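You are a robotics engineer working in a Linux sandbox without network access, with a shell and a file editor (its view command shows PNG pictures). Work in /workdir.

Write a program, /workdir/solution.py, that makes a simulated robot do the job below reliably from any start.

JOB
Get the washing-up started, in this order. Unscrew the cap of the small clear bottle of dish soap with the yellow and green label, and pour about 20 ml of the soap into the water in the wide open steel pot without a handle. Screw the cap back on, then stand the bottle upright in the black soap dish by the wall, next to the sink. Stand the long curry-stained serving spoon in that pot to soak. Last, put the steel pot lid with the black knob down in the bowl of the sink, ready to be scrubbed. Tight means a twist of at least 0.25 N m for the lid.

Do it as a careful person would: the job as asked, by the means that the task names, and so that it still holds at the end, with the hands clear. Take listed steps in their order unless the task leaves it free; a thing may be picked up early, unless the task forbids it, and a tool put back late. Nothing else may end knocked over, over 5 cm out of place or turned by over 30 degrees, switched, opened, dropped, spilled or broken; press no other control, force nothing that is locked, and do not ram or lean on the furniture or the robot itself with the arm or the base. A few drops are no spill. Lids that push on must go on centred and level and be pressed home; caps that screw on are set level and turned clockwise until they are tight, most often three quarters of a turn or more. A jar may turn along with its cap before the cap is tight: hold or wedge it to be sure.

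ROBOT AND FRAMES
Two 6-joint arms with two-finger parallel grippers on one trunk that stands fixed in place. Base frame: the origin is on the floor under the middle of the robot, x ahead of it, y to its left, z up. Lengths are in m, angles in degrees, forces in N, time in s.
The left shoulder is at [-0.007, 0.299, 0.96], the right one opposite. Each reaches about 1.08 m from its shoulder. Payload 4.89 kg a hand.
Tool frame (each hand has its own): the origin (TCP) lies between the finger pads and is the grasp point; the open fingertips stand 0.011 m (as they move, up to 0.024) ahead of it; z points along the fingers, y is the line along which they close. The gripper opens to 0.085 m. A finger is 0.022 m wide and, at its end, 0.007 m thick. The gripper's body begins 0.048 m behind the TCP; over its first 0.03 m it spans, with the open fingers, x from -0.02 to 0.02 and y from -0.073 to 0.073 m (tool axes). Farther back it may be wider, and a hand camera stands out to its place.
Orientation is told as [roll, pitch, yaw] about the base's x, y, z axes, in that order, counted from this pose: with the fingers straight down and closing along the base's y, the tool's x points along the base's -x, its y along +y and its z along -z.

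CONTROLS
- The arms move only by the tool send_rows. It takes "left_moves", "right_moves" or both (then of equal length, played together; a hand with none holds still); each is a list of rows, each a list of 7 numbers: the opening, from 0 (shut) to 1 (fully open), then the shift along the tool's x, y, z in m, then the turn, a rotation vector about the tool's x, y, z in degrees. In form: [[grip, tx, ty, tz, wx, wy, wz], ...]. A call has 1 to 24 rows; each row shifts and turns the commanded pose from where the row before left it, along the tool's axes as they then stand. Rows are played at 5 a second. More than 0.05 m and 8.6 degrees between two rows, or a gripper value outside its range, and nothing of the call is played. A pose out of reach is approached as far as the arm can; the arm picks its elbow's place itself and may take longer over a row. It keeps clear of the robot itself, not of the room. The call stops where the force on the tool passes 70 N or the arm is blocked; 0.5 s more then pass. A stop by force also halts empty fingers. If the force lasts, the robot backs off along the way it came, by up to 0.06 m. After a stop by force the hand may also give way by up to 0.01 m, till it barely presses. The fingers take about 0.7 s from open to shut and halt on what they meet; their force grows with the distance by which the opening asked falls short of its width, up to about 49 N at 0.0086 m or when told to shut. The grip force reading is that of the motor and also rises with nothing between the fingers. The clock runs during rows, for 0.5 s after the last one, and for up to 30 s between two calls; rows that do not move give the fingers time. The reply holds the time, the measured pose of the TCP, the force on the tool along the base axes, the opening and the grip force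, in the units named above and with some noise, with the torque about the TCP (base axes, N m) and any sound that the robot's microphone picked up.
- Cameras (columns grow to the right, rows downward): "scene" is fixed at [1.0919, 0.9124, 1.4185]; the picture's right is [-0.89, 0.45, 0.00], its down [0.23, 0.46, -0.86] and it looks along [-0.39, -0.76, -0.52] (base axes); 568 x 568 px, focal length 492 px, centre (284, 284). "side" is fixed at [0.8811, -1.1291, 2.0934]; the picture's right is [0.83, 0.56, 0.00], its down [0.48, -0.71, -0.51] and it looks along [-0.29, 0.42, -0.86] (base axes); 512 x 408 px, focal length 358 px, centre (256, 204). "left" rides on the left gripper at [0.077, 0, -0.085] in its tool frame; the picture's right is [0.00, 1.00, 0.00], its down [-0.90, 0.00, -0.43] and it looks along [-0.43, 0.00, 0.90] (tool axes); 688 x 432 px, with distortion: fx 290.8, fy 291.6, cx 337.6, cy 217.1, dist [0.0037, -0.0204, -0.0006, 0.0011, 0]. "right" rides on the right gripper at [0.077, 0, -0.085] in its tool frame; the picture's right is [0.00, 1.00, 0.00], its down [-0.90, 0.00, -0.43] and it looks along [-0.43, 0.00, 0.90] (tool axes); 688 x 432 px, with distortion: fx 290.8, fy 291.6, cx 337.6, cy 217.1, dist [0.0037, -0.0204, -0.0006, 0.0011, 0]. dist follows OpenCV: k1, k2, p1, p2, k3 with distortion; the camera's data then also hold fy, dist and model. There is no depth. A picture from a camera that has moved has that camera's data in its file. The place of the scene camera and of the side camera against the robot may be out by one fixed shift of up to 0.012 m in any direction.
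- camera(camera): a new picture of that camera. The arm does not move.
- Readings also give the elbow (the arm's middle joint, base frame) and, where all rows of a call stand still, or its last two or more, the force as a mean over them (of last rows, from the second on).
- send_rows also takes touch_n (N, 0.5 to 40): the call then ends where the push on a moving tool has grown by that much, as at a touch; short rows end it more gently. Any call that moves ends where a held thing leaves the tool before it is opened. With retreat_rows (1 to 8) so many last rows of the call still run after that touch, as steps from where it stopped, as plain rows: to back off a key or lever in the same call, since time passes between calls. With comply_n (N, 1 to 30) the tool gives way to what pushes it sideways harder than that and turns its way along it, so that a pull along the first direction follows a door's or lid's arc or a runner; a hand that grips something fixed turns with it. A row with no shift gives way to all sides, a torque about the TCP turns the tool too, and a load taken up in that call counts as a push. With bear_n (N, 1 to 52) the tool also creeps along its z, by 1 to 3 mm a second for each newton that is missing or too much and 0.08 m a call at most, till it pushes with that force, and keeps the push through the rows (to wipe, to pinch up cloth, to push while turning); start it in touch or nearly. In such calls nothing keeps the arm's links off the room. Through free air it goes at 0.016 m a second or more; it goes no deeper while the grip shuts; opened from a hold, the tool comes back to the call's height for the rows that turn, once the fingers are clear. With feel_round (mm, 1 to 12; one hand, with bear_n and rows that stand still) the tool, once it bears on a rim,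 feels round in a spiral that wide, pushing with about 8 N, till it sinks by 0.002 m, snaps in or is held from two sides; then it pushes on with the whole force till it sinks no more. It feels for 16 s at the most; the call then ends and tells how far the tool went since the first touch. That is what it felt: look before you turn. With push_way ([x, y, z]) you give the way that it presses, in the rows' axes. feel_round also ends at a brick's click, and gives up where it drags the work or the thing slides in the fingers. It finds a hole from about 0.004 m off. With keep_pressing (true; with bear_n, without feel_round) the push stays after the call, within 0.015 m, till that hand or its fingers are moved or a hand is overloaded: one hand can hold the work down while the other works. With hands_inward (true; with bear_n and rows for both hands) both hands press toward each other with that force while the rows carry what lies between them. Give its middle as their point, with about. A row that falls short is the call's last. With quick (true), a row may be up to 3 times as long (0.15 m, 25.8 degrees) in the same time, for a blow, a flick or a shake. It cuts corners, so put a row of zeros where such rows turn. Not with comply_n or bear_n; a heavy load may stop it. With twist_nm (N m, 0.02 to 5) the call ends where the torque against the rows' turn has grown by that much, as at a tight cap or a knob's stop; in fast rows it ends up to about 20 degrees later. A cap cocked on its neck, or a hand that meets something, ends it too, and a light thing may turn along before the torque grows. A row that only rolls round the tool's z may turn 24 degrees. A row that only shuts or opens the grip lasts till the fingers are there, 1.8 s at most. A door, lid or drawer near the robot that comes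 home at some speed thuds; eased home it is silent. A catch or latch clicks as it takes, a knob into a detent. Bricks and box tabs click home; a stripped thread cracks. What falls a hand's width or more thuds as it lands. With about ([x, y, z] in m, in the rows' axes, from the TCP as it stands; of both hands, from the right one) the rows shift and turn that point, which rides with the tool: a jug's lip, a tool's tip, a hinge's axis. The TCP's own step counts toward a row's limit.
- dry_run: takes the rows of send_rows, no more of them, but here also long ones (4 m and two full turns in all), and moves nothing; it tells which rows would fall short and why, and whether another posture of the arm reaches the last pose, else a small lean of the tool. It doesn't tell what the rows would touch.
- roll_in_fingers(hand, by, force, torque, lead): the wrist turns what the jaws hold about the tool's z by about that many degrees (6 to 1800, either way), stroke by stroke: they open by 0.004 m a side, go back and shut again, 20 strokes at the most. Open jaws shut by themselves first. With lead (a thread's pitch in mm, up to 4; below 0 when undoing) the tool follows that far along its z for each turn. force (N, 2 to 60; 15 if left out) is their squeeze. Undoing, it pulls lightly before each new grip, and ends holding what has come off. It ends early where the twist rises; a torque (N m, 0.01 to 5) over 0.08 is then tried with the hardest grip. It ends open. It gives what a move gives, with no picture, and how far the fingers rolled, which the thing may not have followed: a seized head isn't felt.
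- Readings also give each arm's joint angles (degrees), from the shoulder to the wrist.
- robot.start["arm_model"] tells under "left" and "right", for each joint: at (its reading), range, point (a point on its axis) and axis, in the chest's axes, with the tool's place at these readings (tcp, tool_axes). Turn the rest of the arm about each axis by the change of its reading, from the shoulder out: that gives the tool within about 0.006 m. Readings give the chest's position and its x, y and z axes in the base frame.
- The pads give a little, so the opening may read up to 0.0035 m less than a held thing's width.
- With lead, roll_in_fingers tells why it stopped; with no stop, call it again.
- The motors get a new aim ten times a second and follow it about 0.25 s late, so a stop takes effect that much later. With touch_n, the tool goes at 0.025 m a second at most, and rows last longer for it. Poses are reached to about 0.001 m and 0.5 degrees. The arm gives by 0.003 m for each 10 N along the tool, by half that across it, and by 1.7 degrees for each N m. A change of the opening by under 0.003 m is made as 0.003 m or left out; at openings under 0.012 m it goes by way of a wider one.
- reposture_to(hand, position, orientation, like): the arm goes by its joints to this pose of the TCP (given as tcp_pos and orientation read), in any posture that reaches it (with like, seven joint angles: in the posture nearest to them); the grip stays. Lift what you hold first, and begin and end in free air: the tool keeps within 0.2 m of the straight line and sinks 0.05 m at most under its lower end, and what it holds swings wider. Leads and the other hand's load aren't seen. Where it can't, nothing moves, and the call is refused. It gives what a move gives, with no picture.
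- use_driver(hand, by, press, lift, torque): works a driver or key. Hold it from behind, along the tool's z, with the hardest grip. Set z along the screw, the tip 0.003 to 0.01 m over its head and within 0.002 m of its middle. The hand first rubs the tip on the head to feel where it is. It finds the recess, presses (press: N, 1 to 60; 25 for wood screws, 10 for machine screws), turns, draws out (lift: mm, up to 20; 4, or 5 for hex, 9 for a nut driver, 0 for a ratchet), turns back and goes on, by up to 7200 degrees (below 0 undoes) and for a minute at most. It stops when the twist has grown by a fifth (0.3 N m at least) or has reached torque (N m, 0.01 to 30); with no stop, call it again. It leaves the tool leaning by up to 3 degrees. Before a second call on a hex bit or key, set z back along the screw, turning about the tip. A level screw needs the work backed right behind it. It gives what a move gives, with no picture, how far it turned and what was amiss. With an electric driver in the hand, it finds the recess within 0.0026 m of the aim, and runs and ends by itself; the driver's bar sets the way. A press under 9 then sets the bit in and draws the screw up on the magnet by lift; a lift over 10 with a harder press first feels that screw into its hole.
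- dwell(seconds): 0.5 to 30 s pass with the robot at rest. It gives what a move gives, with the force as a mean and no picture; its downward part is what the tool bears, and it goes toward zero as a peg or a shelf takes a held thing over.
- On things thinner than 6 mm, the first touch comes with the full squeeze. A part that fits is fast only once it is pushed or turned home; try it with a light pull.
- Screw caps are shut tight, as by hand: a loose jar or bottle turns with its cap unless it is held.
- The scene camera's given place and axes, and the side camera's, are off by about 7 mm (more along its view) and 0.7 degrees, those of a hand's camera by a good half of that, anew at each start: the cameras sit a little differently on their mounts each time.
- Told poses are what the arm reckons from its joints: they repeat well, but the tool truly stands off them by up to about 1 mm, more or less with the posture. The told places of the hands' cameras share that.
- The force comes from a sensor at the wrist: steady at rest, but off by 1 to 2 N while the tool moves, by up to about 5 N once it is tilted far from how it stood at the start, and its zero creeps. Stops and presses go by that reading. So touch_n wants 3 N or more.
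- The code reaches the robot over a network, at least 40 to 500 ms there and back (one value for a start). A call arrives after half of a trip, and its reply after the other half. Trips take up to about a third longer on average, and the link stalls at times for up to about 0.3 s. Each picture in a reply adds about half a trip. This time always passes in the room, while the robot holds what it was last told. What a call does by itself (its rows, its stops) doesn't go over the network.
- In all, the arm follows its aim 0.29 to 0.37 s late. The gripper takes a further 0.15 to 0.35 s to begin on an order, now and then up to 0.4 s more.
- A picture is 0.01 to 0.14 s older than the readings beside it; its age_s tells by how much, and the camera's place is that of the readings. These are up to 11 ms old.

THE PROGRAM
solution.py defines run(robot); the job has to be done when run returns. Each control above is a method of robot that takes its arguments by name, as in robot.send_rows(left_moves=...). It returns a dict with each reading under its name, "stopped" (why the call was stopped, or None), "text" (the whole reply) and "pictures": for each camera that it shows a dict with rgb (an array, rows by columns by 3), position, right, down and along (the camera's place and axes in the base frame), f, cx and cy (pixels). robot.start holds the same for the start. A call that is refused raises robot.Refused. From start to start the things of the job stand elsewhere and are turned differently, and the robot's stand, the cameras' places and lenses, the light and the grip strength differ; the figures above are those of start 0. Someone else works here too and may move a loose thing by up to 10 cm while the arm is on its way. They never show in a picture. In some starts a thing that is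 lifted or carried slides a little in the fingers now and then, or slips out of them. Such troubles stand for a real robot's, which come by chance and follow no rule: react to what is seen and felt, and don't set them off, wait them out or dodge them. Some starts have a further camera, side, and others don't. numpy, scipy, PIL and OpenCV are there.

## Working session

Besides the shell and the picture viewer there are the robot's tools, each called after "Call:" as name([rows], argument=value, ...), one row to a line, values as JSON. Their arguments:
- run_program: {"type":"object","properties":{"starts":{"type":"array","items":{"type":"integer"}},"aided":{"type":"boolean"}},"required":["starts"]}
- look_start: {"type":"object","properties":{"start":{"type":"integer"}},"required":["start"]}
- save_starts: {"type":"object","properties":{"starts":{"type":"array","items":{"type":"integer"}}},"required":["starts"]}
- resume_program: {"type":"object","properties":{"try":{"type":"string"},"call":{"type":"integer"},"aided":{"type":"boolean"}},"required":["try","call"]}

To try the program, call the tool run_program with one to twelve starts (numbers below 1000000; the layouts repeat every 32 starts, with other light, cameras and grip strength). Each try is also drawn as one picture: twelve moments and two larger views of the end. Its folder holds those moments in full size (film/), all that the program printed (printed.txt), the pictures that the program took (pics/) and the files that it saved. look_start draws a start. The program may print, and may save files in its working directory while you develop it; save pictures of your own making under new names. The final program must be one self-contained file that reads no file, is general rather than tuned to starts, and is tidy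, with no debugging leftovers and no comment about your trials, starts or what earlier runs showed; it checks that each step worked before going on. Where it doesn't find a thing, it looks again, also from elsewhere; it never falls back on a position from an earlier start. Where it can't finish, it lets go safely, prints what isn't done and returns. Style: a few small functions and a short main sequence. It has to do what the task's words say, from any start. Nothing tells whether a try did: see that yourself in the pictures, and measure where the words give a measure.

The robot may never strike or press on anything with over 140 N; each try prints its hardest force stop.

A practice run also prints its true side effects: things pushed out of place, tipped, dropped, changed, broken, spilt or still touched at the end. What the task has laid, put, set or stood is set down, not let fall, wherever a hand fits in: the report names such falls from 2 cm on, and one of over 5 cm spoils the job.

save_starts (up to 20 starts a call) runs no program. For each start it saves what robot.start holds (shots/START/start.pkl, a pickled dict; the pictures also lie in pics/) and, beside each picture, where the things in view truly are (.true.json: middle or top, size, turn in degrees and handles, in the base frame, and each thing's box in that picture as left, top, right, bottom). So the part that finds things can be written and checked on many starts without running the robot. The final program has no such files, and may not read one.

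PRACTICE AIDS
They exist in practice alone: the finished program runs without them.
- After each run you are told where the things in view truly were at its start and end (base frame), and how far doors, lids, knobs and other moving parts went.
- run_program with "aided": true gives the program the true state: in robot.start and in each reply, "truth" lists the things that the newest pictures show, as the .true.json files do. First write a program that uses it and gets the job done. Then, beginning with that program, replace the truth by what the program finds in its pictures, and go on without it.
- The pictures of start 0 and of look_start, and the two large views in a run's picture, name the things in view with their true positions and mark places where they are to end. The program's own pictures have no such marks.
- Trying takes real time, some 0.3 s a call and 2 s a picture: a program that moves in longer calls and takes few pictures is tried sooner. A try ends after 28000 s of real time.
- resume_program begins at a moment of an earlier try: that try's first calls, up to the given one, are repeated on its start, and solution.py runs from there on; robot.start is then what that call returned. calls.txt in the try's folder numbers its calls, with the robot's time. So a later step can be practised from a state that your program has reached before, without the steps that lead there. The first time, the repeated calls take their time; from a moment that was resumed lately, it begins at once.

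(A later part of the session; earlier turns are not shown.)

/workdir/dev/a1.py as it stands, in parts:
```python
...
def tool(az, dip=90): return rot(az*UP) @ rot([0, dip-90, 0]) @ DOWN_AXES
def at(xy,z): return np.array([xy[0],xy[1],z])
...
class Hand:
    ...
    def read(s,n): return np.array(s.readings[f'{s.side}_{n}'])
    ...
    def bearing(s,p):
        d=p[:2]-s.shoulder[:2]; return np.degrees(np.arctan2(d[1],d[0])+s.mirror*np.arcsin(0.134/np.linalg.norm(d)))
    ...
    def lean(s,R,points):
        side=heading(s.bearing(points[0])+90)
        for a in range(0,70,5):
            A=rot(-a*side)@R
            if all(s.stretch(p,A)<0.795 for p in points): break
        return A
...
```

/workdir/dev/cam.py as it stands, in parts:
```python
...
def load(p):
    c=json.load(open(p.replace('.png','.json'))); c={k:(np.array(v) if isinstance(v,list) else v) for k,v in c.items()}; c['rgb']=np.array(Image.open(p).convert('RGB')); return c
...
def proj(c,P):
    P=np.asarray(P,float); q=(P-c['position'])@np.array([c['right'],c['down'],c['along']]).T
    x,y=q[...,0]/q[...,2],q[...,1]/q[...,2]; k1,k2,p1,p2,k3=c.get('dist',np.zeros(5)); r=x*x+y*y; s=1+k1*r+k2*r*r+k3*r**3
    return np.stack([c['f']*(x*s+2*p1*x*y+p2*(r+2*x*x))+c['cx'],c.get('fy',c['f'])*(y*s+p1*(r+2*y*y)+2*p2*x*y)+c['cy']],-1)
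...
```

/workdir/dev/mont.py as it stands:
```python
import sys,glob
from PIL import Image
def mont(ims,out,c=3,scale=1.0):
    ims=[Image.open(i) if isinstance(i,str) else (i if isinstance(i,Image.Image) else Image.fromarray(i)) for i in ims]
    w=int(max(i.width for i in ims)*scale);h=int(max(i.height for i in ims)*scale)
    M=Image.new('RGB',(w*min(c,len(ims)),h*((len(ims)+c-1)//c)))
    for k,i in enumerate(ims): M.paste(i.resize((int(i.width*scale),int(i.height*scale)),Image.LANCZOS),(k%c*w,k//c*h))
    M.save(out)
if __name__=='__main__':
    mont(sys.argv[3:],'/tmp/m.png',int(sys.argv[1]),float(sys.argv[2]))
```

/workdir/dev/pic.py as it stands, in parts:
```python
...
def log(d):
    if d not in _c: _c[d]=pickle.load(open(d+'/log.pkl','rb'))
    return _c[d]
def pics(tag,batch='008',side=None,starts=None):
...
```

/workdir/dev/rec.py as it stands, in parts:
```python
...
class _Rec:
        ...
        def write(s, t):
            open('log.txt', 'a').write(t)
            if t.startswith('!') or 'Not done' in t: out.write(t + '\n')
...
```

View /tmp/m.png

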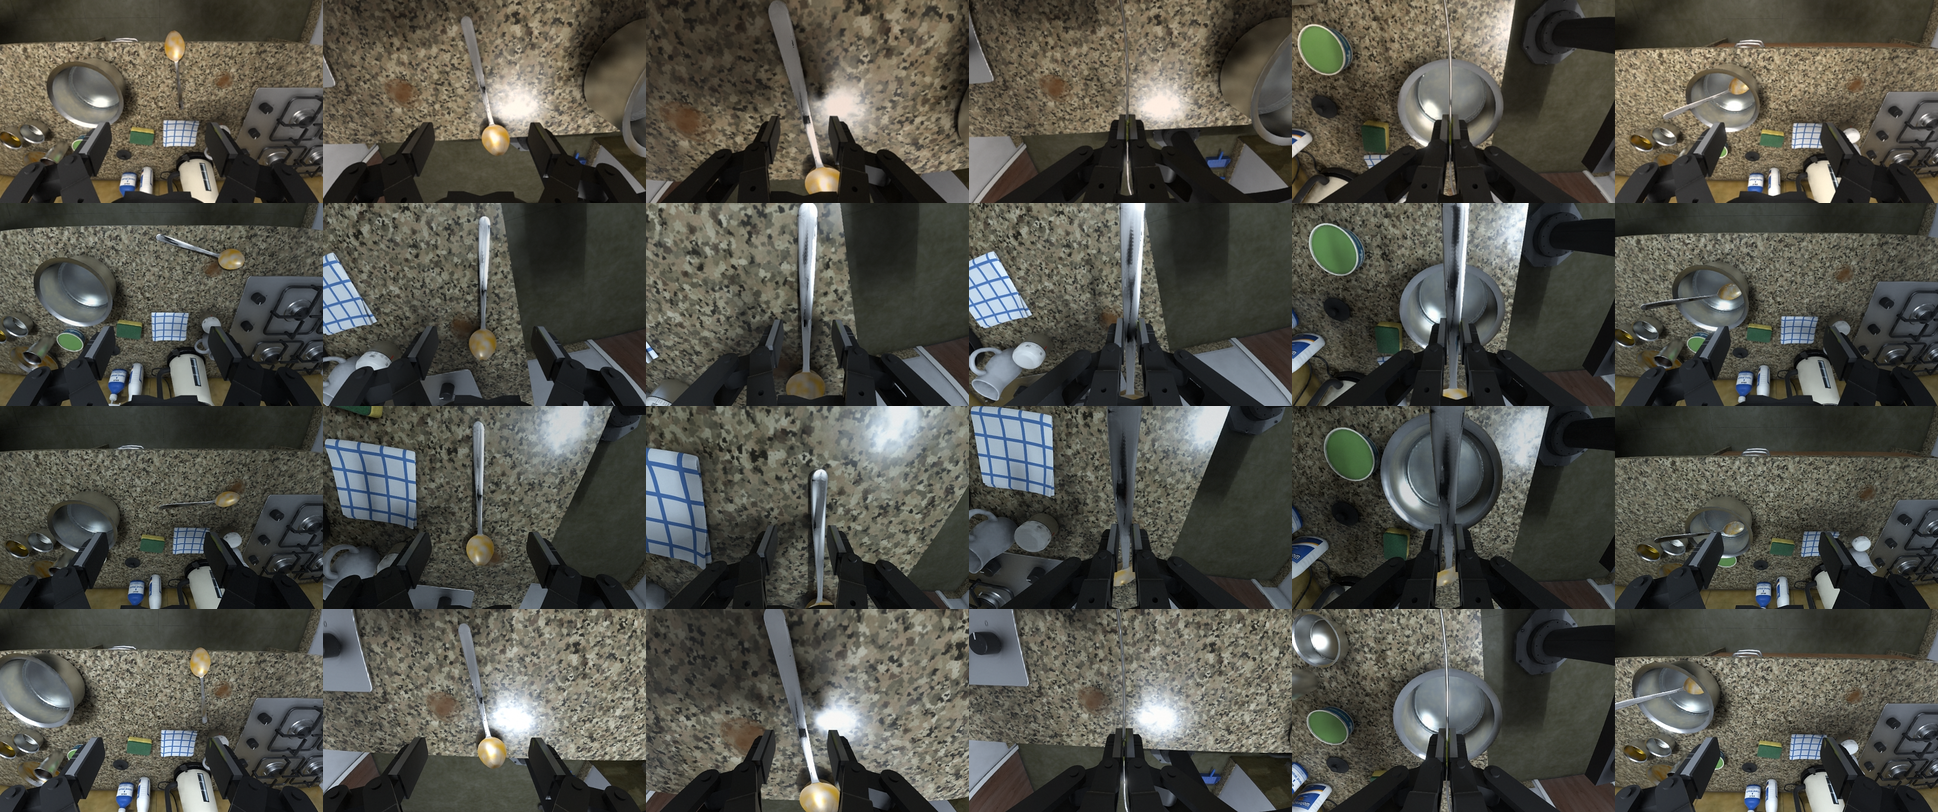

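View /tmp/m2.png

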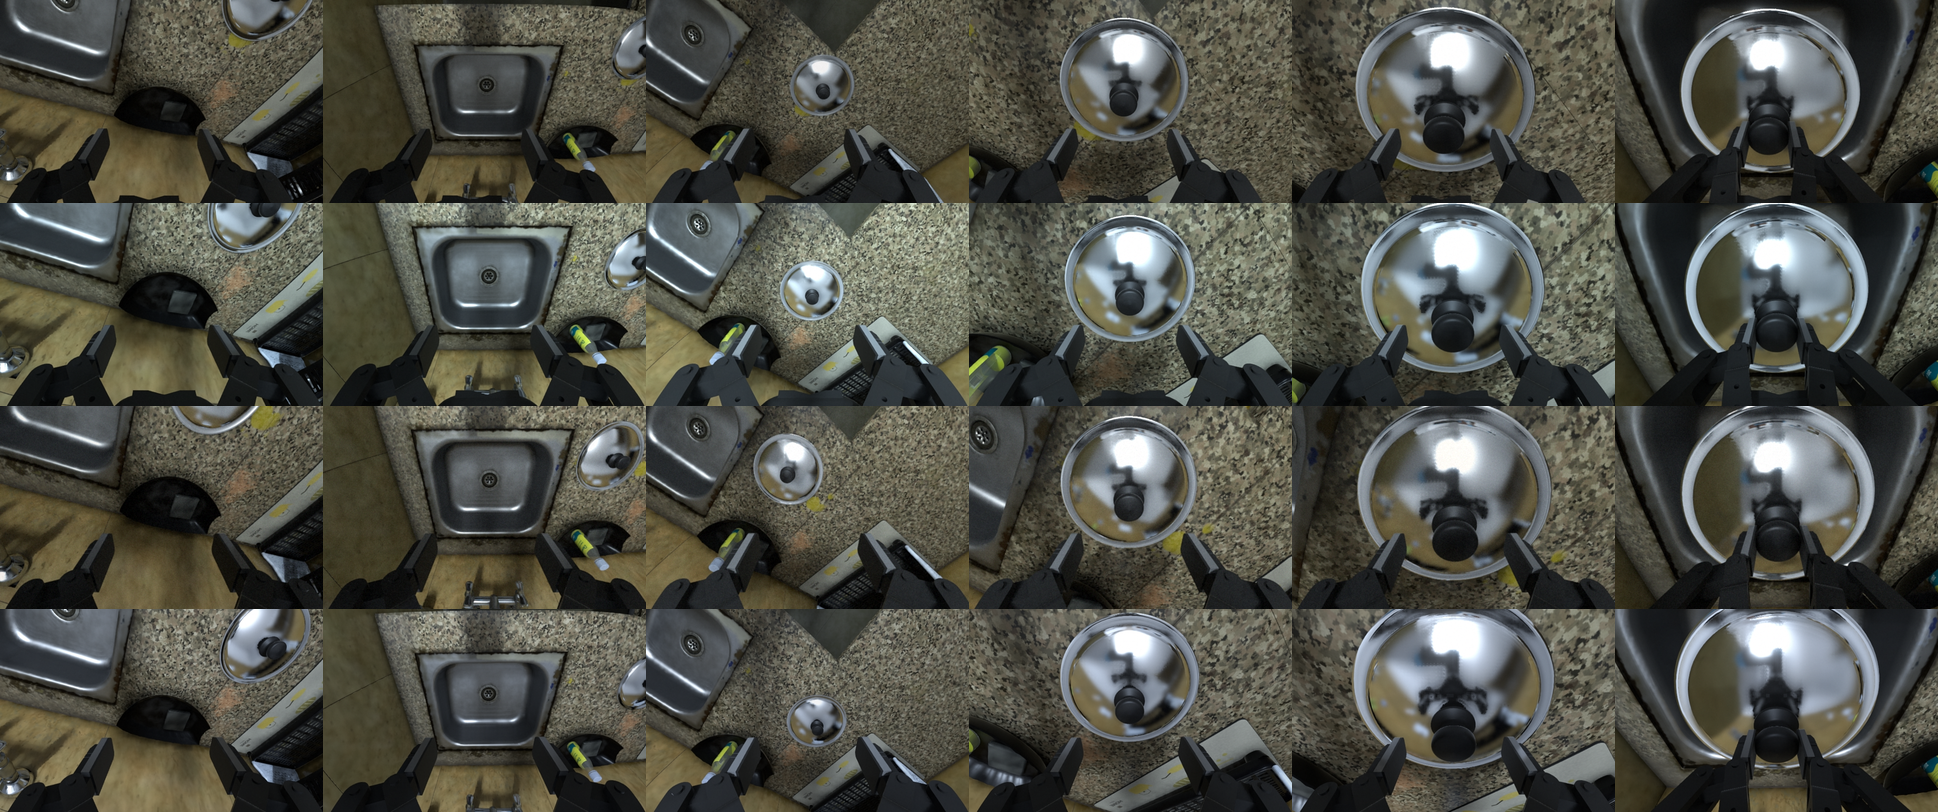

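```bash
cd /workdir/dev; cat > lay.py <<'E'
import json,glob,numpy as np
def layout(s):
    st={}
    for f in glob.glob(f'/workdir/shots/{s}/pics/*.true.json'):
        j=json.load(open(f)); j=j['things'] if isinstance(j,dict) else j
        for t in j:
            if 'centre' in t or t['name'] not in st: st[t['name']]=t
    return st
E
python3 - <<'E'
from lay import *
import pickle
exec(open('a1.py').read())
class Rb: start=pickle.load(open('/workdir/shots/0/start.pkl','rb'))
L,R=Hand(Rb,'left',{}),Hand(Rb,'right',{})
def ln(h,p): return round(np.degrees(np.arccos(-h.lean(tool(h.bearing(p)),[p])[2,2])))
for s in range(32):
    t=layout(s); g=lambda n:np.array(t[n].get('centre',t[n].get('top'))) if n in t else np.full(3,np.nan)
    b,p,sp,l,d=g('dish soap bottle'),g('rice pot'),g('serving spoon'),g('pot lid'),g('black soap dish')
    print(s,'b',b[:2],[ln(h,at(b,1.05)) for h in (L,R)] if b[0]>0 else '', 'pot',p[:2],'d(b,pot) %.2f'%np.linalg.norm((b-p)[:2]),'sp',sp[:2],t.get('serving spoon',{}).get('yaw'),'lid',l[:2],'dish',d[:2])
E
```

```text
0 b [ 0.697 -0.003] [0, 0] pot [0.8  0.25] d(b,pot) 0.27 sp [0.754 0.498] 56.0 lid [ 0.739 -0.95 ] dish [ 0.555 -1.184]
1 b [ 0.867 -0.009] [20, 15] pot [0.703 0.147] d(b,pot) 0.23 sp [0.716 0.467] 110.0 lid [ 0.488 -0.995] dish [ 0.555 -1.284]
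2 b [0.742 0.015] [0, 0] pot [0.781 0.256] d(b,pot) 0.24 sp [0.712 0.546] 122.0 lid [ 0.51 -0.87] dish [ 0.555 -1.234]
3 b [ 0.88  -0.226] [55, 5] pot [0.782 0.157] d(b,pot) 0.40 sp [0.751 0.421] -170.0 lid [ 0.694 -0.894] dish [ 0.604 -1.284]
4 b [ 0.7   -0.068] [0, 0] pot [0.756 0.15 ] d(b,pot) 0.23 sp [0.743 0.508] 110.0 lid [ 0.697 -0.915] dish [ 0.554 -1.334]
5 b [0.947 0.148] [20, 65] pot [0.747 0.166] d(b,pot) 0.20 sp [0.753 0.597] 142.0 lid [ 0.674 -0.936] dish [ 0.604 -1.234]
6 b [ 0.654 -0.001] [0, 0] pot [0.831 0.17 ] d(b,pot) 0.25 sp [0.716 0.474] 121.0 lid [ 0.659 -0.913] dish [ 0.555 -1.234]
7 b [ 0.812 -0.07 ] [15, 0] pot [0.853 0.11 ] d(b,pot) 0.18 sp [0.77  0.334] 167.0 lid [ 0.682 -0.915] dish [ 0.604 -1.284]
8 b [ 0.678 -0.003] [0, 0] pot [0.756 0.177] d(b,pot) 0.20 sp [0.727 0.546] -21.0 lid [ 0.725 -0.882] dish [ 0.555 -1.284]
9 b [ 0.777 -0.052] [10, 0] pot [0.765 0.125] d(b,pot) 0.18 sp [0.662 0.479] 75.0 lid [ 0.527 -0.95 ] dish [ 0.554 -1.334]
10 b [ 0.933 -0.043] [35, 25] pot [0.716 0.17 ] d(b,pot) 0.30 sp [0.718 0.415] 23.0 lid [ 0.724 -1.006] dish [ 0.554 -1.284]
11 b [0.676 0.046] [0, 0] pot [0.8 0.2] d(b,pot) 0.20 sp [0.709 0.443] 175.0 lid [ 0.582 -0.897] dish [ 0.554 -1.234]
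12 b [ 0.828 -0.162] [30, 0] pot [0.725 0.167] d(b,pot) 0.34 sp [0.707 0.457] 24.0 lid [ 0.711 -0.838] dish [ 0.555 -1.284]
13 b [ 0.889 -0.242] [65, 5] pot [0.796 0.115] d(b,pot) 0.37 sp [0.778 0.49 ] -155.0 lid [ 0.769 -0.956] dish [ 0.604 -1.284]
14 b [ 0.81  -0.078] [15, 0] pot [0.699 0.091] d(b,pot) 0.20 sp [0.745 0.345] -153.0 lid [ 0.464 -0.981] dish [ 0.555 -1.334]
15 b [ 0.806 -0.278] [45, 0] pot [0.722 0.045] d(b,pot) 0.33 sp [0.809 0.363] 93.0 lid [ 0.692 -1.047] dish [ 0.555 -1.334]
16 b [ 0.677 -0.098] [0, 0] pot [0.72  0.116] d(b,pot) 0.22 sp [0.74  0.509] 177.0 lid [ 0.644 -0.936] dish [ 0.554 -1.284]
17 b [ 0.803 -0.171] [25, 0] pot [0.783 0.135] d(b,pot) 0.31 sp [0.832 0.464] -85.0 lid [ 0.745 -0.968] dish [ 0.604 -1.334]
18 b [0.817 0.055] [5, 15] pot [0.712 0.239] d(b,pot) 0.21 sp [0.695 0.596] 33.0 lid [ 0.695 -0.916] dish [ 0.555 -1.184]
19 b [ 0.628 -0.007] [0, 0] pot [0.8 0.1] d(b,pot) 0.20 sp [0.79  0.371] 68.0 lid [ 0.555 -1.057] dish [ 0.554 -1.334]
20 b [ 0.656 -0.106] [0, 0] pot [0.728 0.083] d(b,pot) 0.20 sp [0.714 0.465] -112.0 lid [ 0.519 -0.931] dish [ 0.555 -1.334]
21 b [ 0.82  -0.114] [20, 0] pot [0.746 0.092] d(b,pot) 0.22 sp [0.681 0.466] -113.0 lid [ 0.51  -1.014] dish [ 0.554 -1.284]
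22 b [ 0.68  -0.032] [0, 0] pot [0.766 0.175] d(b,pot) 0.22 sp [0.772 0.545] 104.0 lid [ 0.658 -0.831] dish [ 0.554 -1.234]
23 b [ 0.727 -0.135] [10, 0] pot [0.719 0.05 ] d(b,pot) 0.19 sp [0.698 0.263] -176.0 lid [ 0.597 -1.088] dish [ 0.554 -1.334]
24 b [ 0.911 -0.035] [30, 25] pot [0.819 0.19 ] d(b,pot) 0.24 sp [0.791 0.394] -7.0 lid [ 0.796 -0.917] dish [ 0.604 -1.284]
25 b [ 0.91 -0.22] [65, 10] pot [0.736 0.095] d(b,pot) 0.36 sp [0.843 0.474] 108.0 lid [ 0.622 -0.887] dish [ 0.605 -1.234]
26 b [ 0.832 -0.033] [15, 10] pot [0.864 0.135] d(b,pot) 0.17 sp [0.818 0.504] 100.0 lid [ 0.563 -0.922] dish [ 0.605 -1.234]
27 b [ 0.802 -0.204] [30, 0] pot [0.729 0.151] d(b,pot) 0.36 sp [0.708 0.522] 141.0 lid [ 0.634 -0.928] dish [ 0.554 -1.284]
28 b [ 0.828 -0.002] [10, 10] pot [0.831 0.194] d(b,pot) 0.20 sp [0.709 0.569] 90.0 lid [ 0.626 -0.773] dish [ 0.555 -1.184]
29 b [ 0.799 -0.102] [15, 0] pot [0.695 0.063] d(b,pot) 0.20 sp [0.719 0.363] 174.0 lid [ 0.746 -1.036] dish [ 0.555 -1.284]
30 b [ 0.806 -0.141] [25, 0] pot [0.745 0.041] d(b,pot) 0.19 sp [0.769 0.507] -165.0 lid [ 0.741 -0.987] dish [ 0.605 -1.284]
31 b [ 0.781 -0.215] [30, 0] pot [0.745 0.154] d(b,pot) 0.37 sp [0.806 0.546] 101.0 lid [ 0.718 -0.859] dish [ 0.555 -1.284]
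```

```bash
cd /workdir/dev; cat >> pic.py <<'E'
def rect(c,centre,z,half=(.15,.15),mm=0.5,yaw=0,grid=0.02):
    a=np.radians(yaw); ex=np.array([np.cos(a),np.sin(a),0]); ey=np.array([-np.sin(a),np.cos(a),0])
    xs=np.arange(-half[0],half[0],mm/1e3); ys=np.arange(half[1],-half[1],-mm/1e3)
    P=np.array([centre[0],centre[1],z])+xs[None,:,None]*ex+ys[:,None,None]*ey
    uv=proj(c,P).astype('f4'); im=cv2.remap(c['rgb'],uv[...,0],uv[...,1],cv2.INTER_CUBIC)
    im=np.clip(im*(200/np.percentile(im,97)),0,255).astype('uint8')
    if grid:
        for i in range(-20,21):
            for j in range(-20,21):
                u,v=int((i*grid+half[0])*1e3/mm),int((half[1]-j*grid)*1e3/mm)
                cv2.circle(im,(u,v),3 if i==j==0 else 1,(255,0,0) if (i%5 or j%5) else (0,255,255),-1)
    return im
def pos(t): return np.array(t.get('centre',t.get('top')))
E
python3 -c "
from pic import *
P=pics('dish',starts=[3,5,26]); ims=[rect(p,pos(p['T']['black soap dish']),z,(.2,.14),0.65) for z in (0.855,0.90) for p in P]
P=pics('sink',starts=[3,5,26]); ims+=[rect(p,pos(p['T']['sink']),0.85,(.308,.27),1.0) for p in P]
mont(ims,'/tmp/m.png',3,1)
P=pics('spoon hover|survey2',starts=[3,9,26,5]); ims=[rect(p,pos(p['T']['serving spoon']),0.862,(.16,.05),0.35,p['T']['serving spoon']['yaw'],0.01) for p in P]
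mont(ims,'/tmp/m2.png',2,1)"
```

```text
(no output)
```

View /tmp/m.png

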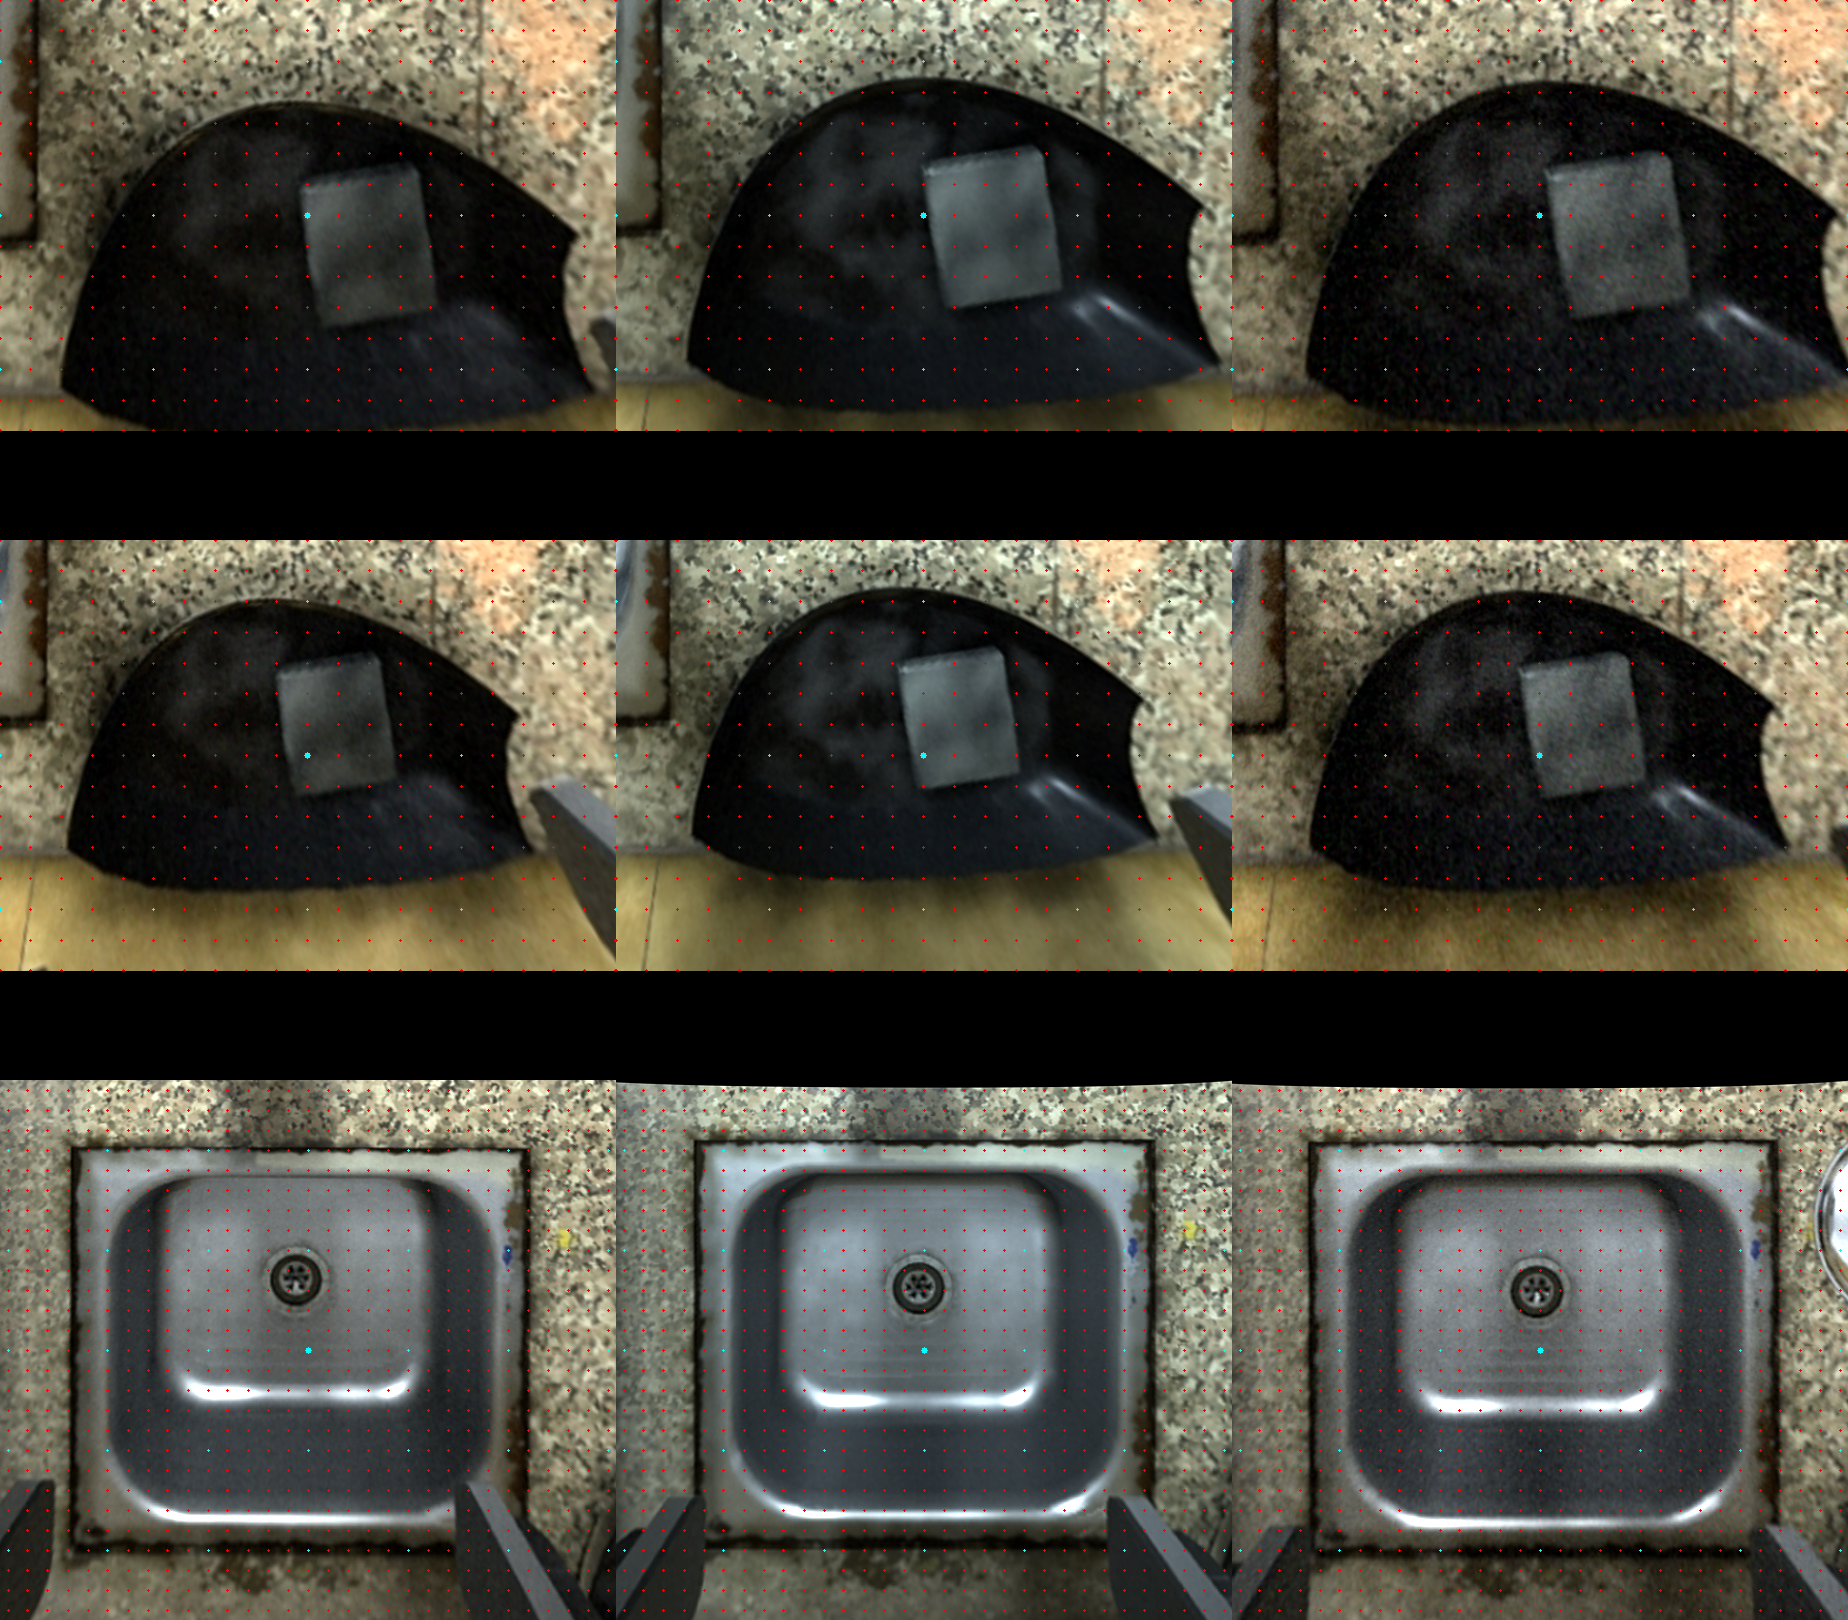

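View /tmp/m2.png

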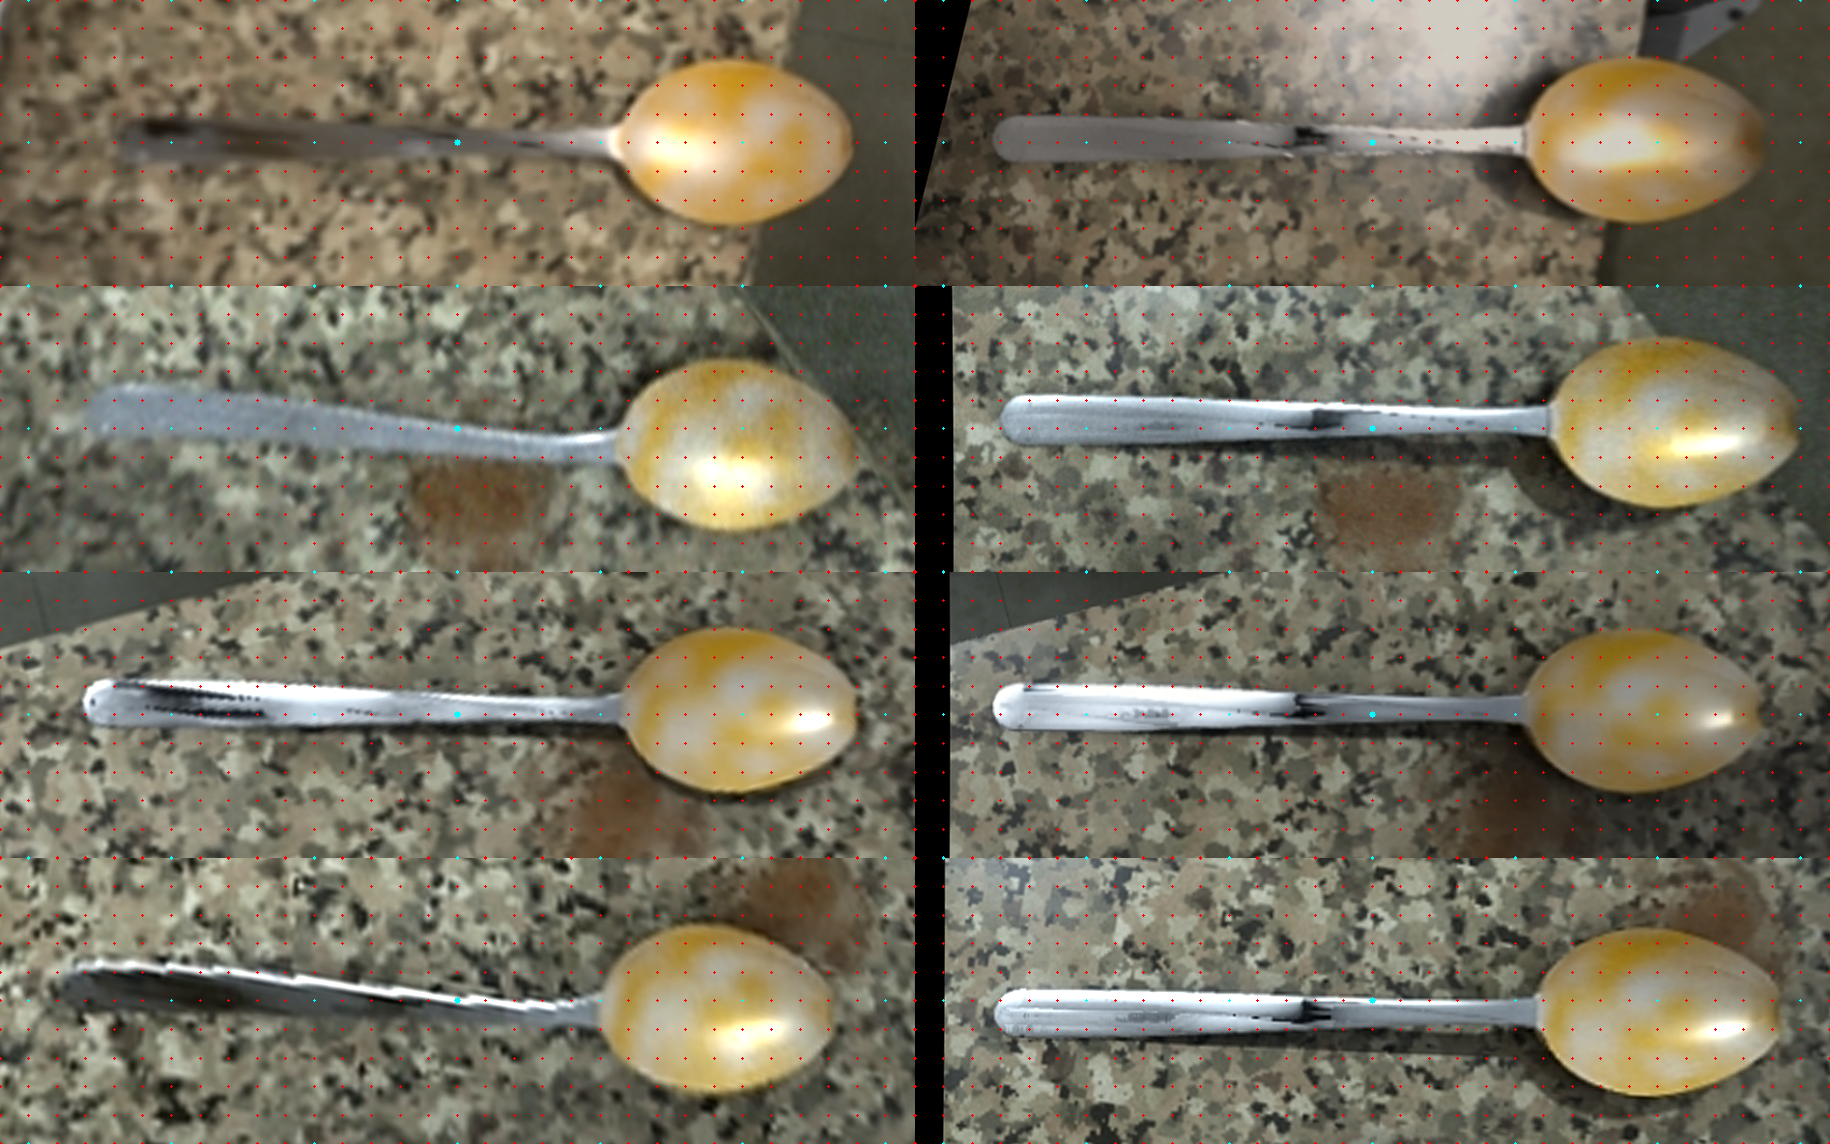

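```bash
cd /workdir/dev; cat > v1.py <<'E'
import cv2, numpy as np
from scipy.ndimage import map_coordinates
from scipy.spatial.transform import Rotation
UP=np.array([0,0,1.]); COUNTER=.85
def rot(v): return Rotation.from_rotvec(v, degrees=True).as_matrix()
class View:
    def __init__(s,p):
        s.lens=np.array([[p['f'],0,p['cx']],[0,p['fy'],p['cy']],[0,0,1.]])
        rgb=cv2.undistort(np.float32(p['rgb']),s.lens,np.array(p['dist'],float))
        s.colours=np.log(cv2.GaussianBlur(rgb,(0,0),0.8)+8); s.colours[rgb.sum(2)==0]=np.nan
        s.eye=np.array(p['position']); s.matrix=s.lens@np.array([p['right'],p['down'],p['along']])
    def sample(s,plane,points):
        u,v,w=np.moveaxis((points-s.eye)@s.matrix.T,-1,0); w=np.maximum(w,1e-3)
        return map_coordinates(plane,[v/w,u/w],order=1,cval=np.nan)
    def score(s,model,places,gap):
        parts=[]
        for points,normals,colour in model:
            plane=s.colours@np.float32(colour)
            d=s.sample(plane,places[:,None]+points-gap*normals)-s.sample(plane,places[:,None]+points+gap*normals)
            parts.append(np.nan_to_num(np.tanh(d)).mean(1))
        return (np.mean(parts,0)+np.min(parts,0))/2
    def fit(s,model,centre,span,steps,turns=(0,)):
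        centre=np.array([centre[0],centre[1],COUNTER]); span=np.broadcast_to(span,2); turns=np.array(turns,float)
        for step in steps:
            g=np.stack(np.meshgrid(*[np.arange(-(r//step),r//step+1)*step for r in span],[0]),-1).reshape(-1,3)+centre
            sc=np.array([s.score([(p@rot(t*UP).T,n@rot(t*UP).T,c) for p,n,c in model],g,max(step*.75,steps[-1]*2)) for t in turns])
            i,j=np.unravel_index(sc.argmax(),sc.shape); centre,turn=g[j],turns[i]; span=(2*step,2*step)
            if len(turns)>1: turns=turn+(turns[1]-turns[0])*np.linspace(-1,1,7)
        return centre,turn,sc.max()
def oval(a,b,z,colour,x=0,arc=(0,360),n=36):
    t=np.radians(np.linspace(*arc,n,endpoint=False)); c,s=np.cos(t),np.sin(t)
    normals=np.c_[b*c,a*s,0*t]
    return np.c_[x+a*c,b*s,z+0*t],normals/np.linalg.norm(normals,axis=1)[:,None],colour
def lines(corners,colour,n=8):
    corners=np.array(corners,float); P=[];N=[]
    for a,b in zip(corners,corners[1:]):
        P.append(np.linspace(a,b,n,endpoint=False)); d=np.cross(b-a,UP); N.append(np.tile(d/np.linalg.norm(d),(n,1)))
    return np.vstack(P),np.vstack(N),colour
E
cat > t1.py <<'E'
from pic import *; from v1 import *
import time,sys
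def test(name,model,P,truth,centre,span,steps,turns=(0,)):
    out=[]; t0=time.time()
    for p in P:
        t=p['T'][truth]; g=pos(t); c,a,sc=View(p).fit(model,g+[.013,-.007,0] if centre is None else centre,span,steps,turns)
        e=(c-g)[:2]*1e3; out.append('%d:(%.0f,%.0f%s)%.2f'%(p['start'],*e,',%.0f'%((a-t['yaw']+180)%360-180) if len(turns)>1 else '',sc))
    print(name,'%.1fs'%((time.time()-t0)/len(P)),' '.join(out))
if __name__=='__main__':
    B=np.array([-1,0,1.])
    for tag,side in (('survey','left'),('survey','right'),('spoon over pot',None),('level1',None)):
        P=pics(tag,side=side)
        for k in (6,12): test(f'pot {tag} {side} {k}',[oval(.103,.103,.105,B*k,n=48)],P,'rice pot',(.78,.15),(.2,.25),(.006,.002,.0007))
    for tag in ('lid survey','lid hover','lid at'):
        P=pics(tag)
        for k in (6,12): test(f'lid {tag} {k}',[oval(.108,.108,.004,B*k,n=48)],P,'pot lid',(.62,-.93),(.28,.26),(.006,.002,.0007))
E
python3 t1.py
```

```text
pot survey left 6 0.1s 0:(8,-5)0.30 3:(-9,4)0.31 5:(12,3)0.37 6:(9,9)0.27 9:(9,16)0.21 12:(0,5)0.40 14:(-2,4)0.40 17:(9,6)0.34 19:(7,-13)0.35 23:(-12,8)0.35 26:(13,-0)0.27 30:(-4,-4)0.36
pot survey left 12 0.1s 0:(9,-5)0.44 3:(-9,4)0.44 5:(12,3)0.53 6:(9,9)0.38 9:(9,16)0.30 12:(0,5)0.55 14:(-1,4)0.54 17:(8,6)0.51 19:(7,-13)0.51 23:(-12,8)0.50 26:(12,-1)0.38 30:(-4,-3)0.50
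pot survey right 6 0.1s 0:(1,-2)0.29 3:(7,-10)0.42 5:(-3,-4)0.36 6:(-2,-2)0.38 9:(0,-10)0.38 12:(-1,-6)0.43 14:(2,-2)0.51 17:(1,-9)0.42 19:(-3,-3)0.27 23:(3,2)0.44 26:(-2,0)0.29 30:(4,-1)0.39
pot survey right 12 0.1s 0:(1,-2)0.47 3:(7,-10)0.63 5:(-2,-4)0.56 6:(-2,-2)0.60 9:(0,-10)0.54 12:(-2,-6)0.64 14:(2,-2)0.71 17:(1,-10)0.62 19:(-3,-3)0.41 23:(3,1)0.66 26:(-2,-0)0.50 30:(4,-2)0.59
pot spoon over pot None 6 0.1s 0:(6,-5)0.46 3:(-1,-4)0.37 5:(-2,0)0.42 9:(-3,-2)0.37 12:(-2,1)0.40 14:(5,1)0.29 17:(14,-3)0.36 19:(3,-3)0.44 23:(4,9)0.22 26:(3,1)0.35 30:(6,-3)0.52
pot spoon over pot None 12 0.1s 0:(7,-5)0.58 3:(-1,-5)0.50 5:(-2,-1)0.58 9:(-2,-4)0.47 12:(-1,1)0.54 14:(6,0)0.42 17:(14,-2)0.51 19:(4,-3)0.58 23:(2,2)0.31 26:(3,2)0.42 30:(6,-2)0.70
pot level1 None 6 0.0s 0:(150,-276)0.19 3:(93,54)0.13 5:(120,65)0.17 6:(96,-8)0.19 9:(199,122)0.22 12:(201,117)0.23 14:(276,14)0.18 17:(97,25)0.23 19:(-9,-3)0.17 23:(256,27)0.27 26:(73,-177)0.17 30:(105,-18)0.20
pot level1 None 12 0.0s 0:(59,43)0.23 3:(172,-224)0.19 5:(111,70)0.27 6:(96,-9)0.21 9:(106,15)0.28 12:(99,42)0.23 14:(276,14)0.28 17:(97,25)0.33 19:(-9,-4)0.25 23:(255,26)0.33 26:(95,0)0.22 30:(135,-64)0.23
lid lid survey 6 0.1s 0:(2,-1)0.59 3:(-2,-8)0.56 5:(-1,4)0.57 9:(-4,-4)0.60 12:(-2,-3)0.61 14:(1,1)0.62 17:(-4,-3)0.62 19:(-0,5)0.56 23:(3,4)0.47 26:(2,3)0.60 30:(4,-0)0.54
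lid lid survey 12 0.1s 0:(2,-1)0.85 3:(-3,-8)0.83 5:(-1,4)0.85 9:(-4,-3)0.86 12:(-2,-3)0.88 14:(1,1)0.87 17:(-4,-3)0.88 19:(-0,5)0.84 23:(3,4)0.72 26:(2,3)0.87 30:(4,-0)0.82
lid lid hover 6 0.1s 0:(3,-0)0.84 3:(-5,-11)0.32 5:(1,9)0.34 9:(-3,-3)0.57 12:(2,-1)0.38 14:(1,-0)0.71 17:(-2,-2)0.52 19:(-1,8)0.32 23:(4,1)0.61 26:(3,2)0.78 30:(4,-1)0.85
lid lid hover 12 0.1s 0:(3,-1)0.98 3:(5,-6)0.39 5:(1,9)0.44 9:(-3,-3)0.81 12:(1,-5)0.51 14:(1,-0)0.91 17:(-3,-3)0.75 19:(-1,10)0.42 23:(4,1)0.84 26:(3,1)0.95 30:(4,-1)0.98
lid lid at 6 0.1s 0:(4,-0)0.63 3:(2,2)0.28 5:(-7,1)0.25 9:(-2,2)0.34 12:(-2,6)0.29 14:(3,2)0.41 17:(-2,3)0.34 19:(3,11)0.30 23:(6,5)0.39 26:(3,2)0.69 30:(5,-1)0.63
lid lid at 12 0.1s 0:(4,-1)0.71 3:(2,2)0.34 5:(-7,0)0.32 9:(-2,2)0.42 12:(0,-7)0.33 14:(2,0)0.51 17:(-2,4)0.41 19:(3,11)0.36 23:(6,7)0.48 26:(3,2)0.79 30:(5,-1)0.72
```

```bash
cd /workdir/dev; python3 - <<'E'
import re
s=open('v1.py').read()
a=s.index('    def fit('); b=s.index('def oval')
s=s[:a]+'''    def fit(s,model,centre,span,gap,turns=(0,)):
        centre=np.array([centre[0],centre[1],COUNTER]); span=np.broadcast_to(span,2); turns=np.array(turns,float)
        for step in (gap,gap/4):
            g=np.stack(np.meshgrid(*[np.arange(-(r//step),r//step+1)*step for r in span],[0]),-1).reshape(-1,3)+centre
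            sc=np.array([s.score([(p@rot(t*UP).T,n@rot(t*UP).T,c) for p,n,c in model],g,gap) for t in turns])
            i,j=np.unravel_index(sc.argmax(),sc.shape); centre,turn=g[j],turns[i]; span=(2*gap,2*gap)
            if step==gap and len(turns)>1: turns=turn+(turns[1]-turns[0])*np.linspace(-1.5,1.5,13)
        w=np.maximum(sc/abs(sc.max())-0.9,0)+1e-12; w/=w.sum()
        return w.sum(0)@g,w.sum(1)@turns,sc.max()
'''+s[b:]
open('v1.py','w').write(s)
E
cat > t2.py <<'E'
from t1 import *
B=np.array([-1,0,1.])
for tag,side in (('survey','right'),('spoon over pot',None)):
    P=pics(tag,side=side)
    for r in (.101,.103,.105,.107): test(f'pot {tag} {side} {r}',[oval(r,r,.105,B*12,n=48)],P,'rice pot',(.78,.15),(.2,.25),.005)
P=pics('survey',side='left');test('pot left',[oval(.104,.104,.105,B*12,n=48)],P,'rice pot',(.78,.15),(.2,.25),.005)
for tag in ('lid survey','lid hover','lid at'):
    P=pics(tag)
    test(f'lid {tag}',[oval(.108,.108,.004,B*12,n=48)],P,'pot lid',(.62,-.93),(.28,.26),.005)
P=pics('spoon over pot',starts=[0,3,17,23])+pics('survey',side='left',starts=[9,19,23,26]); mont([rect(p,pos(p['T']['rice pot']),.955,(.12,.12),.5) for p in P],'/tmp/m.png',4,1)
E
python3 t2.py
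```

```text
pot survey right 0.101 0.1s 0:(1,-2)0.70 3:(11,-11)0.89 5:(2,-2)0.90 6:(-1,-3)0.80 9:(4,-11)0.79 12:(3,-8)0.97 14:(4,-1)0.94 17:(7,-7)0.88 19:(-1,-10)0.78 23:(7,3)0.96 26:(1,-2)0.80 30:(10,1)0.92
pot survey right 0.103 0.1s 0:(-1,-3)0.71 3:(9,-12)0.88 5:(1,-3)0.85 6:(-0,-3)0.77 9:(3,-13)0.77 12:(3,-8)0.94 14:(5,-0)0.95 17:(5,-9)0.86 19:(-2,-8)0.60 23:(7,3)0.92 26:(1,-2)0.77 30:(9,0)0.90
pot survey right 0.105 0.1s 0:(1,-3)0.64 3:(8,-11)0.81 5:(-1,-4)0.77 6:(-1,-1)0.64 9:(2,-11)0.69 12:(2,-8)0.85 14:(4,-0)0.90 17:(3,-10)0.82 19:(14,-8)0.50 23:(5,3)0.84 26:(4,-2)0.68 30:(9,0)0.80
pot survey right 0.107 0.1s 0:(4,-1)0.57 3:(8,-8)0.71 5:(-2,-4)0.68 6:(-3,6)0.61 9:(0,-9)0.62 12:(3,-7)0.70 14:(2,1)0.74 17:(2,-8)0.73 19:(14,-13)0.49 23:(1,3)0.73 26:(7,-5)0.59 30:(10,-0)0.66
pot spoon over pot None 0.101 0.1s 0:(9,-9)0.74 3:(0,-9)0.84 5:(-3,-2)0.76 9:(1,-5)0.79 12:(-0,-1)0.77 14:(9,1)0.68 17:(14,-3)0.64 19:(4,-4)0.67 23:(8,5)0.63 26:(8,2)0.74 30:(5,-3)0.84
pot spoon over pot None 0.103 0.1s 0:(9,-7)0.73 3:(1,-8)0.81 5:(-2,-2)0.79 9:(-0,-5)0.76 12:(0,1)0.76 14:(9,1)0.64 17:(15,-4)0.67 19:(5,-3)0.72 23:(5,4)0.53 26:(9,2)0.62 30:(6,-3)0.85
pot spoon over pot None 0.105 0.1s 0:(9,-5)0.65 3:(0,-7)0.70 5:(-2,-0)0.73 9:(-1,-5)0.68 12:(-0,0)0.74 14:(8,7)0.50 17:(16,-4)0.66 19:(6,-2)0.70 23:(1,0)0.47 26:(12,5)0.56 30:(6,-3)0.85
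pot spoon over pot None 0.107 0.1s 0:(7,-2)0.56 3:(-3,-0)0.52 5:(-2,2)0.68 9:(-3,2)0.49 12:(-1,4)0.54 14:(7,10)0.44 17:(11,-6)0.49 19:(2,-0)0.58 23:(0,-1)0.42 26:(17,-2)0.48 30:(6,-2)0.81
pot left 0.1s 0:(10,-6)0.65 3:(-12,3)0.53 5:(9,1)0.90 6:(10,8)0.52 9:(-13,12)0.45 12:(12,5)0.76 14:(2,3)0.73 17:(10,7)0.83 19:(10,-10)0.68 23:(-14,7)0.57 26:(14,-1)0.59 30:(-2,-5)0.61
lid lid survey 0.1s 0:(3,-0)0.99 3:(-3,-7)0.99 5:(-1,4)0.99 9:(-3,-4)0.99 12:(-2,-3)0.99 14:(2,1)0.97 17:(-4,-3)0.99 19:(-1,7)0.98 23:(2,7)0.82 26:(2,3)0.99 30:(4,-0)0.98
lid lid hover 0.1s 0:(4,-0)1.00 3:(-1,-6)0.92 5:(0,4)0.95 9:(-2,-3)0.99 12:(-1,-2)0.99 14:(2,-1)0.98 17:(-2,-3)0.99 19:(-0,2)0.94 23:(4,1)1.00 26:(3,2)0.99 30:(5,-2)1.00
lid lid at 0.1s 0:(5,-1)0.80 3:(5,3)0.49 5:(-1,12)0.48 9:(-3,-2)0.76 12:(-2,-2)0.64 14:(2,-1)0.80 17:(-3,-2)0.75 19:(4,13)0.49 23:(4,1)0.80 26:(3,1)0.82 30:(5,-1)0.76
```

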